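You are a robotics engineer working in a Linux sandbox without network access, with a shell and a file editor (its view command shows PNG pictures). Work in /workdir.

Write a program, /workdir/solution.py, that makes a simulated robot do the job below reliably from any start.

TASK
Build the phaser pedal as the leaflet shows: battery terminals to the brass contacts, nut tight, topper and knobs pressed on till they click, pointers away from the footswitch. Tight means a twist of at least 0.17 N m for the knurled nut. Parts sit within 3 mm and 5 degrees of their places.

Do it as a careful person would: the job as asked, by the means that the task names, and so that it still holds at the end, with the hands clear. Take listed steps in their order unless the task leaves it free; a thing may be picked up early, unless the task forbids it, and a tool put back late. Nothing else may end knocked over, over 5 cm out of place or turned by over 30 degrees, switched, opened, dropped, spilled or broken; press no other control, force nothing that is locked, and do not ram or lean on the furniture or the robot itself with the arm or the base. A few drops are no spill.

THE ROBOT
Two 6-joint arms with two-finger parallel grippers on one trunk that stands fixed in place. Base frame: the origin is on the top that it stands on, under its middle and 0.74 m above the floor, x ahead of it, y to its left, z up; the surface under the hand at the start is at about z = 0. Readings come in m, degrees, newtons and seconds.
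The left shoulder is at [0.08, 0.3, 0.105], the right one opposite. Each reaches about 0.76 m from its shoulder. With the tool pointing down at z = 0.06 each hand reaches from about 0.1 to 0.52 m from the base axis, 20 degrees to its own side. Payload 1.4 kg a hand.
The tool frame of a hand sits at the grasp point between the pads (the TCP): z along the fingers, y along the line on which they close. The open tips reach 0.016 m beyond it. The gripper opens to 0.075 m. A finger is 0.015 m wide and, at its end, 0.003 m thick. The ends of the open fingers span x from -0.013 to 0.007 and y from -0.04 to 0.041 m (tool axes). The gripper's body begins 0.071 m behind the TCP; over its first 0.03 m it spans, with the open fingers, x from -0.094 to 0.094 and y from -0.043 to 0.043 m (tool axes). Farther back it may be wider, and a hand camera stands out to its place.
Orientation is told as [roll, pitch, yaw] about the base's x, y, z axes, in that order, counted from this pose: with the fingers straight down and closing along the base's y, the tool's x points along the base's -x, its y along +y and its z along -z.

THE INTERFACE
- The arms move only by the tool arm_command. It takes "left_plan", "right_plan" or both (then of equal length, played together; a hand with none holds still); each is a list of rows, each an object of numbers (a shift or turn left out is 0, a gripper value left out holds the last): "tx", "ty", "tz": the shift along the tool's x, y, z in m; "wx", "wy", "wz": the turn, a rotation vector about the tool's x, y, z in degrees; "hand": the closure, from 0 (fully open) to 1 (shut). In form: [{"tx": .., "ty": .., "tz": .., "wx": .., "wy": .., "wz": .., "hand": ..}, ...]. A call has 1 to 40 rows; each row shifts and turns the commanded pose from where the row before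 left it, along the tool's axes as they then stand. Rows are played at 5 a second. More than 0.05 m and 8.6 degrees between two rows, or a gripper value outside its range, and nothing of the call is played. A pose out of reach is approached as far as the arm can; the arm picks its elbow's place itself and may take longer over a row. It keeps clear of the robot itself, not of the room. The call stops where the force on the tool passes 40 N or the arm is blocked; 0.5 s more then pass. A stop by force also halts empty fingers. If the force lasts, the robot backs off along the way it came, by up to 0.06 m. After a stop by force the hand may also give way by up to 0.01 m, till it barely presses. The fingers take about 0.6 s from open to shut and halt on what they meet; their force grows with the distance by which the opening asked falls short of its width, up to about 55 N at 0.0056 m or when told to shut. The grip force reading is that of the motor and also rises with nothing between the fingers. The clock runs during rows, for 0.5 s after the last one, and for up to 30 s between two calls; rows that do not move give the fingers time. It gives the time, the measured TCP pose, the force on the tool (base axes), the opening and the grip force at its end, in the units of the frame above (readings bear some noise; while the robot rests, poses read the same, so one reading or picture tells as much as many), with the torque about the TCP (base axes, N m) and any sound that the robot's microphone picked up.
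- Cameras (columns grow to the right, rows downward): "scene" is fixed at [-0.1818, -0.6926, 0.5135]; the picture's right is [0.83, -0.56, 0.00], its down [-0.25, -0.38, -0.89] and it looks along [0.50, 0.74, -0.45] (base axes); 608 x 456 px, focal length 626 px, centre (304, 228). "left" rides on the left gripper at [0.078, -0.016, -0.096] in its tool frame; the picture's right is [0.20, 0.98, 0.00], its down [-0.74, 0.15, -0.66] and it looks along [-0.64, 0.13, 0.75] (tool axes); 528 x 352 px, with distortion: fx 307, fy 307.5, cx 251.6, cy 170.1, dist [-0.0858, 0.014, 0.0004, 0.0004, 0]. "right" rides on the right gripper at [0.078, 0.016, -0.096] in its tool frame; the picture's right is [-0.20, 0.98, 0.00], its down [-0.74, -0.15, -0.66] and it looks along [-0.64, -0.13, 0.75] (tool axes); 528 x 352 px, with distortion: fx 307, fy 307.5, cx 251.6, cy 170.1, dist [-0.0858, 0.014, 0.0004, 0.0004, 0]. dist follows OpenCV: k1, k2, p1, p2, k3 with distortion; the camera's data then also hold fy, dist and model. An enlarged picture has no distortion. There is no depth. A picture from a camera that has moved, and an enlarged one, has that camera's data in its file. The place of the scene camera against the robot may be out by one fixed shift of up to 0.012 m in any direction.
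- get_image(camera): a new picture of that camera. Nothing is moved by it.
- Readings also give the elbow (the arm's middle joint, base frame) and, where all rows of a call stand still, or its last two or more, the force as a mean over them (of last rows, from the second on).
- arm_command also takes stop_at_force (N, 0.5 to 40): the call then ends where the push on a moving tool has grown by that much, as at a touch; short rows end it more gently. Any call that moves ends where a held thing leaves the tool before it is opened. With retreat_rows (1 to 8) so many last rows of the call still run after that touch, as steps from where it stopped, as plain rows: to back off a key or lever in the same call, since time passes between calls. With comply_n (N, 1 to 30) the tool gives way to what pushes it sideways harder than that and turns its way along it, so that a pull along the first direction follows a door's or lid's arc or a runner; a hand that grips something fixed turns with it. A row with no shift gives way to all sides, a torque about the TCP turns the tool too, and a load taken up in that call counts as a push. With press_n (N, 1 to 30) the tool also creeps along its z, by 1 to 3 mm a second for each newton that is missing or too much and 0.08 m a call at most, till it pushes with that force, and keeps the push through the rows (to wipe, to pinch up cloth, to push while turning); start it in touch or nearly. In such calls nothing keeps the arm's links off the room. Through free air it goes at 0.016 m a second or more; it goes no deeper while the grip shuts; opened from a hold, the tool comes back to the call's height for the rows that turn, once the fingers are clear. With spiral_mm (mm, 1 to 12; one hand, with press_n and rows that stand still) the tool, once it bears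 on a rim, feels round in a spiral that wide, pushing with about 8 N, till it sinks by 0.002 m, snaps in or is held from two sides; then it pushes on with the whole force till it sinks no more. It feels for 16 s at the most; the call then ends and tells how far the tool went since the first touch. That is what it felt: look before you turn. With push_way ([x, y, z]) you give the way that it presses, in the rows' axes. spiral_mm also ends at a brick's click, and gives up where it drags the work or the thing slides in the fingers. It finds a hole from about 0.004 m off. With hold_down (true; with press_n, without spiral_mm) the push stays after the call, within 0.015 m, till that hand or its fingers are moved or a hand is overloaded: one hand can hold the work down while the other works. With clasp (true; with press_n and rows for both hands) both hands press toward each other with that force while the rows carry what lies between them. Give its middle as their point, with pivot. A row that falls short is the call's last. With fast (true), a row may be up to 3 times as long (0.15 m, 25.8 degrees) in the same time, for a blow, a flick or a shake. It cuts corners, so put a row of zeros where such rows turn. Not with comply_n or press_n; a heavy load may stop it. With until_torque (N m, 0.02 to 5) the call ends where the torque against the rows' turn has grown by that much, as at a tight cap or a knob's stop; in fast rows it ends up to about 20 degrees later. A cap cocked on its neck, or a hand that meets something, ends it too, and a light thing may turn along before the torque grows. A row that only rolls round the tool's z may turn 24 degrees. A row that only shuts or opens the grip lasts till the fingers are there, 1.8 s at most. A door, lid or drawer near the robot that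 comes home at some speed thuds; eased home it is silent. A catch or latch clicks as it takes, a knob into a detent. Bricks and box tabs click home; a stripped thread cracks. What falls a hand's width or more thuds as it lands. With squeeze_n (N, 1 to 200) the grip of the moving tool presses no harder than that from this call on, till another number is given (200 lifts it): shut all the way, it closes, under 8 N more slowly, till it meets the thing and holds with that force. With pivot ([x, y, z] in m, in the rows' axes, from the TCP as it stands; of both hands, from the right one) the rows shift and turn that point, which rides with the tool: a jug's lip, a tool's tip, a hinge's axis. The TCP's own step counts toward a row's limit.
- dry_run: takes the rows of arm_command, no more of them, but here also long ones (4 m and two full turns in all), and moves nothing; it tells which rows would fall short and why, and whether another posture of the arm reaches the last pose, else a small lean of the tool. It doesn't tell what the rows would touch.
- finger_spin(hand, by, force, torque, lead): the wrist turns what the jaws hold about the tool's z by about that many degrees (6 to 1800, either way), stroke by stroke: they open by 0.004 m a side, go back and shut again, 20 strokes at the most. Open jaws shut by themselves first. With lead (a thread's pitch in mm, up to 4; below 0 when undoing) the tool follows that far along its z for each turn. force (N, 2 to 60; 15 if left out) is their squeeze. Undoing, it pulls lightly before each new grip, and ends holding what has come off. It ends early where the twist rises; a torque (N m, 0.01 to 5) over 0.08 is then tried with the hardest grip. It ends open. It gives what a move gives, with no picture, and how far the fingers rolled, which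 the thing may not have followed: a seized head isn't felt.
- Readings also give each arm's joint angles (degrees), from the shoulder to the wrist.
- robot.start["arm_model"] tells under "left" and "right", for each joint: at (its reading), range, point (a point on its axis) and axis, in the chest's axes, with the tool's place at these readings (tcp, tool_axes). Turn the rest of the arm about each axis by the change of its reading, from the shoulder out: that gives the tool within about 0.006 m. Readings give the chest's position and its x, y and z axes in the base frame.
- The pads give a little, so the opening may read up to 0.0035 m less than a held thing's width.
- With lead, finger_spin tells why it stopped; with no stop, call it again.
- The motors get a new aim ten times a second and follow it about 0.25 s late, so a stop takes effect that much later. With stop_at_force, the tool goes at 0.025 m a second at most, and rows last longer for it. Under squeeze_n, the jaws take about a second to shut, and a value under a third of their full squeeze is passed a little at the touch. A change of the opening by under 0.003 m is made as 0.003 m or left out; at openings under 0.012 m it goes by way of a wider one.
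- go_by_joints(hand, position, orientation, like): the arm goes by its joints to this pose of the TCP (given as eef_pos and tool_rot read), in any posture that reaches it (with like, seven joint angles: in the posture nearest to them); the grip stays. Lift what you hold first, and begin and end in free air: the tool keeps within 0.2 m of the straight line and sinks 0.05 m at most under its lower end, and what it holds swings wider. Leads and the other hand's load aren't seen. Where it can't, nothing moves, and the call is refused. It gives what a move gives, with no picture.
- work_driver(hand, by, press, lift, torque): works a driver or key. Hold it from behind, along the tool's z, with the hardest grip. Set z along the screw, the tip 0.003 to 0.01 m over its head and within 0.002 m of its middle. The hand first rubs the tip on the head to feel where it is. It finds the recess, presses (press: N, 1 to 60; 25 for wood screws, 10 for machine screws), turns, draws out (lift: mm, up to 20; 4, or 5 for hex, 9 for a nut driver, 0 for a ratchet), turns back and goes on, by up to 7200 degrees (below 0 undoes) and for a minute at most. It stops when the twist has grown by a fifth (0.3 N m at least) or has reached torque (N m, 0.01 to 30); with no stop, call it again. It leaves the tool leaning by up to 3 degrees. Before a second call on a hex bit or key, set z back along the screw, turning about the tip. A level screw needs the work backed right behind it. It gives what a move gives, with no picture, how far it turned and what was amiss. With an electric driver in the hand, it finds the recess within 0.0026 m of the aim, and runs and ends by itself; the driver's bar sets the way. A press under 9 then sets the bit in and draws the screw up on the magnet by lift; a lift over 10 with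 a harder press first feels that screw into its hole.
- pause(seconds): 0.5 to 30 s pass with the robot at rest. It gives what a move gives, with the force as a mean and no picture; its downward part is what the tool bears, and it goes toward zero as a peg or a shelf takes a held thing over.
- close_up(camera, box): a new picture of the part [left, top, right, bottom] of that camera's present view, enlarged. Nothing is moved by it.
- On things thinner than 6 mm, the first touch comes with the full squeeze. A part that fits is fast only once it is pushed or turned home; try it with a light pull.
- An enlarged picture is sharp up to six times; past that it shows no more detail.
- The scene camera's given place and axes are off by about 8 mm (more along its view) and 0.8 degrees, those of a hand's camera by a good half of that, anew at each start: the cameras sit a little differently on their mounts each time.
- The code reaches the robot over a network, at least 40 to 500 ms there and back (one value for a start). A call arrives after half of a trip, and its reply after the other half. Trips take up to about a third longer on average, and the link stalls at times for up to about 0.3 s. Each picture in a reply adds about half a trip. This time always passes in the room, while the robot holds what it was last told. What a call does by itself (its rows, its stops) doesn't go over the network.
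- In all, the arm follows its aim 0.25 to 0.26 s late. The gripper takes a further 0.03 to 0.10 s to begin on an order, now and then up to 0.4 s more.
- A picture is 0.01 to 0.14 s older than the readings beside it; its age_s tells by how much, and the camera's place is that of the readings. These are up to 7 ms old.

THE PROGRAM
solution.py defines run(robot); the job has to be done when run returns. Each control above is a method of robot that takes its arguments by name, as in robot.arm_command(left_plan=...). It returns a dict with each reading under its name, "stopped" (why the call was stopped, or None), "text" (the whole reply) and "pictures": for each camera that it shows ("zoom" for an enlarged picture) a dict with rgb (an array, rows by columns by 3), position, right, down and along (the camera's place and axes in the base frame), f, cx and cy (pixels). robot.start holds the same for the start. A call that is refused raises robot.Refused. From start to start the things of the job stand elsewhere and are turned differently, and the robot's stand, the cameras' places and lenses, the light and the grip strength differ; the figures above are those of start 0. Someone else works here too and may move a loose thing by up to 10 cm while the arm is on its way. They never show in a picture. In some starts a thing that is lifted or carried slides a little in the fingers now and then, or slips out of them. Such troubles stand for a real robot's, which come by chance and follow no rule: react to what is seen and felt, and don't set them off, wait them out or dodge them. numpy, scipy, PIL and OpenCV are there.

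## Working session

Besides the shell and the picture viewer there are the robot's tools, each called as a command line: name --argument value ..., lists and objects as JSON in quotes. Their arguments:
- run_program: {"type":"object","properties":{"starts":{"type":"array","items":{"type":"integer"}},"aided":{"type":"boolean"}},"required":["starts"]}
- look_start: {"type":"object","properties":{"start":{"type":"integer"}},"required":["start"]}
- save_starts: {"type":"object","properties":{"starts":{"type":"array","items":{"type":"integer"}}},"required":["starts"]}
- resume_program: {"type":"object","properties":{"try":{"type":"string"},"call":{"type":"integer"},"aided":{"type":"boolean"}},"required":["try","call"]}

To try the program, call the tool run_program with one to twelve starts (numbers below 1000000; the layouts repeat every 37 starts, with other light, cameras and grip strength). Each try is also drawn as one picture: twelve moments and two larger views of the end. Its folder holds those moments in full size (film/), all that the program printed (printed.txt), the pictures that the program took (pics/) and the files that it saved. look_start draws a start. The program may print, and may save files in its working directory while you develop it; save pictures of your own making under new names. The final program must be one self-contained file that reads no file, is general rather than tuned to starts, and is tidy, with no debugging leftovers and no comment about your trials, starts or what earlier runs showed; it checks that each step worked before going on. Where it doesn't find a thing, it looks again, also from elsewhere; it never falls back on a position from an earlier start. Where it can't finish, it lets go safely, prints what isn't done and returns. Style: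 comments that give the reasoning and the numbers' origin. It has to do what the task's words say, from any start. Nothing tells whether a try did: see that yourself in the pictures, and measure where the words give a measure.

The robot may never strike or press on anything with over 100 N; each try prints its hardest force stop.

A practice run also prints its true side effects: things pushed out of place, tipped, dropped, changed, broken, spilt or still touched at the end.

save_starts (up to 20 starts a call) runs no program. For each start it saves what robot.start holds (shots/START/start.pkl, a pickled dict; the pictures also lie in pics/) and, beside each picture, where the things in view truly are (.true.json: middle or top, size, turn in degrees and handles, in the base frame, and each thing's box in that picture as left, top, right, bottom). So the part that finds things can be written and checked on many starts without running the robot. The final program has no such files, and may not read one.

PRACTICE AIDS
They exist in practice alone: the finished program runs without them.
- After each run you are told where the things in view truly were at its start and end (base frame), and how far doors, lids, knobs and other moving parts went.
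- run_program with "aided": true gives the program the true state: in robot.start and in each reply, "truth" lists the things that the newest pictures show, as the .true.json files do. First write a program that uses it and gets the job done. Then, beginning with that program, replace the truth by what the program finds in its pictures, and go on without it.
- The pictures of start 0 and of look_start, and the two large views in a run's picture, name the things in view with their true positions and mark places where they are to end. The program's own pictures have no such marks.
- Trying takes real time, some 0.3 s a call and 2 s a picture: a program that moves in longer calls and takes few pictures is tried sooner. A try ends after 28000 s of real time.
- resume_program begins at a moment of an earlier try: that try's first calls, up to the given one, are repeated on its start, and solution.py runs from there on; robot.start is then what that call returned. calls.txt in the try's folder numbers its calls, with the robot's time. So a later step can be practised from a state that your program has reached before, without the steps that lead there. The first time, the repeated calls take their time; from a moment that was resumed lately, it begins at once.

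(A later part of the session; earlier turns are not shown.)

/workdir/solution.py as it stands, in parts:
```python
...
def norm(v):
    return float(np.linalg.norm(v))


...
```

```bash
cd /workdir && cmp solution.py runs/058_start354/solution.py && echo "solution.py is the tried file"
for s in 32 33 34 35 36 348 349 350 351 352 353 354; do echo -n "$s:$(ls -d runs/*_start$s | wc -l) "; done; echo
python3 - <<'EOF'
import numpy as np
# base; jack, jack, shell, nut, topper, cream, red, black (x, y in mm, turn)
E={32:[(245,-21,-95),(271,-42,-95),(274,-6,85),(244,-22,-95),(196,-17,-29),(196,-17,10),(291,-12,-94),(289,-40,-94),(263,-23,-95)],
33:[(219,-7,-113),(237,-34,-113),(251,-1,67),(218,-7,-113),(173,12,-48),(173,12,-23),(266,-12,-112),(255,-37,-112),(236,-14,-112)],
34:[(230,-45,-70),(262,-53,-70),(250,-19,110),(230,-46,-70),(184,-62,-2),(184,-62,20),(268,-16,-69),(278,-43,-68),(248,-39,-69)],
35:[(243,-51,-60),(277,-52,-60),(258,-21,121),(243,-51,-60),(201,-76,8),(201,-76,30),(275,-16,-59),(289,-40,-59),(259,-42,-59)],
36:[(258,-62,-68),(291,-68,-68),(277,-35,112),(259,-62,-68),(213,-80,-18),(213,-80,21),(296,-32,-68),(306,-58,-68),(276,-55,-68)],
348:[(244,-15,-90),(272,-33,-90),(272,3,90),(243,-16,-90),(195,-16,-27),(195,-16,0),(290,-1,-89),(290,-29,-89),(263,-16,-89)],
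349:[(301,-26,-81),(332,-40,-82),(326,-4,99),(301,-26,-81),(253,-34,-30),(253,-34,8),(344,-5,-80),(349,-33,-81),(320,-24,-80)],
350:[(281,-60,-98),(305,-82,-98),(311,-47,82),(281,-61,-98),(232,-53,-49),(232,-53,-9),(328,-53,-97),(324,-81,-97),(299,-63,-97)],
351:[(241,-18,-109),(261,-45,-109),(273,-10,71),(240,-18,-110),(194,-2,-43),(194,-2,-24),(289,-21,-109),(279,-47,-109),(259,-24,-110)],
352:[(277,-30,-91),(304,-49,-91),(305,-13,89),(277,-31,-91),(228,-30,-26),(228,-30,-2),(322,-17,-90),(322,-45,-92),(295,-31,-91)],
353:[(249,-39,-86),(278,-55,-86),(275,-18,94),(248,-39,-85),(200,-42,-22),(200,-42,4),(293,-21,-85),(295,-49,-85),(267,-37,-85)],
354:[(251,-27,-88),(280,-44,-88),(278,-7,92),(251,-27,-88),(202,-29,-21),(202,-29,2),(296,-11,-88),(297,-39,-87),(269,-26,-87)]}
seat=[(28,-18.5,0),(28,18.5,180),(0,0,0),(-49,0,None),(-49,0,None),(46,14,0),(46,-14,0),(19,0,0)]
for s,(b,*p) in E.items():
    a=np.radians(b[2]+90);R=np.array([[np.cos(a),np.sin(a)],[-np.sin(a),np.cos(a)]])
    d=[np.linalg.norm(R@(np.array(q[:2])-b[:2])-t[:2]) for q,t in zip(p,seat)]
    r=[abs((q[2]-b[2]-t[2]+180)%360-180) for q,t in zip(p,seat) if t[2] is not None]
    print(s,'worst mm %.1f'%max(d),'worst deg',max(r),'nut turn',p[3][2]-b[2])
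EOF
for d in runs/055_start*; do echo "$d $(grep -i 'twist\|stroke' $d/printed.txt | tail -1 | cut -c1-170)"; done
```

```text
solution.py is the tried file
32:1 33:1 34:1 35:1 36:1 348:1 349:1 350:1 351:1 352:1 353:1 354:1 
32 worst mm 1.4 worst deg 1 nut turn 66
33 worst mm 1.2 worst deg 1 nut turn 65
34 worst mm 1.0 worst deg 2 nut turn 68
35 worst mm 1.1 worst deg 1 nut turn 68
36 worst mm 1.0 worst deg 0 nut turn 50
348 worst mm 1.4 worst deg 1 nut turn 63
349 worst mm 1.0 worst deg 1 nut turn 51
350 worst mm 1.5 worst deg 1 nut turn 49
351 worst mm 1.3 worst deg 1 nut turn 66
352 worst mm 1.3 worst deg 1 nut turn 65
353 worst mm 1.2 worst deg 1 nut turn 64
354 worst mm 1.0 worst deg 1 nut turn 67
runs/055_start336 
runs/055_start337 
runs/055_start338 
runs/055_start339 
runs/055_start340 
runs/055_start341 
runs/055_start342 
runs/055_start343 
runs/055_start344 
runs/055_start345 
runs/055_start346 
runs/055_start347 
```

```bash
cd /workdir && ls runs/055_start336 runs/054_start* | head -24; grep -n "twist" src/*.py | grep DEV; for d in runs/055_start33[6-9]; do tail -3 $d/printed.txt | cut -c1-200; done; grep -rl "twist" runs/055_start336 2>/dev/null | head
```

```text
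runs/054_start314:
calls.txt
ck100.pkl
ck138.pkl
ck143.pkl
ck174.pkl
ck179.pkl
ck213.pkl
ck218.pkl
ck273.pkl
ck367.pkl
ck403.pkl
ck410.pkl
ck502.pkl
ck509.pkl
ck535.pkl
ck542.pkl
ck572.pkl
ck579.pkl
ck582.pkl
ck585.pkl
ck588.pkl
ck60.pkl
ck65.pkl
src/g_job.py:582:            trace(f"  stroke from {lift:.2f}: {turned:.0f} of {sweep} {np.array(twists)}")   #DEV
src/g_job.py:603:            trace(f"   turn {turned:.0f} M {arm.twist} F {arm.push} w {arm.opening:.1f}")   #DEV
The pedal is built.
real 1043.7189025878906 cpu 47.793702666
The pedal is built.
real 1284.1825318336487 cpu 52.313410726
Trying again: the nut is no longer where it was.
The pedal is built.
real 1272.5143439769745 cpu 53.438247981
The pedal is built.
real 1322.2528319358826 cpu 54.081229232
runs/055_start336/ck506.pkl
runs/055_start336/ck236.pkl
runs/055_start336/ck88.pkl
runs/055_start336/ck158.pkl
runs/055_start336/ck474.pkl
runs/055_start336/ck420.pkl
runs/055_start336/ck203.pkl
runs/055_start336/ck516.pkl
runs/055_start336/solution.py
runs/055_start336/ck118.pkl
```

```bash
cd /workdir && ls runs/055_start336 | grep -v "^ck"; for d in runs/055_start*; do f=$(ls $d/*.txt | grep -v "calls\|printed" | head -1); [ -n "$f" ] && echo "$d $(grep 'stroke from' $f | tail -1 | cut -c1-150)"; done
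```

```text
calls.txt
film
film.png
log.pkl
pics
printed.txt
solution.py
trace.txt
runs/055_start336 324 341.4   stroke from 0.11: 184 of 220 [0.22 0.35 0.31 0.45]
runs/055_start337 366 455.9   stroke from 0.34: 178 of 220 [0.25 0.34 0.43]
runs/055_start338 343 473.7   stroke from 0.65: 178 of 220 [0.21 0.22 0.42]
runs/055_start339 368 504.5   stroke from 0.29: 218 of 220 [0.26 0.29 0.43]
runs/055_start340 343 463.6   stroke from -0.18: 192 of 220 [0.24 0.29 0.46]
runs/055_start341 372 420.6   stroke from 0.07: 172 of 220 [0.3  0.46]
runs/055_start342 325 341.2   stroke from 0.37: 190 of 220 [0.22 0.36 0.38]
runs/055_start343 331 437.3   stroke from 0.19: 184 of 220 [0.23 0.3  0.34 0.68]
runs/055_start344 329 356.9   stroke from 0.20: 184 of 220 [0.22 0.27 0.35 0.44]
runs/055_start345 339 514.2   stroke from 0.28: 184 of 220 [0.25 0.35 0.4 ]
runs/055_start346 362 482.3   stroke from 0.15: 198 of 220 [0.23 0.22 0.36 0.5 ]
runs/055_start347 338 402.1   stroke from 0.11: 198 of 220 [0.22 0.33 0.43]
```

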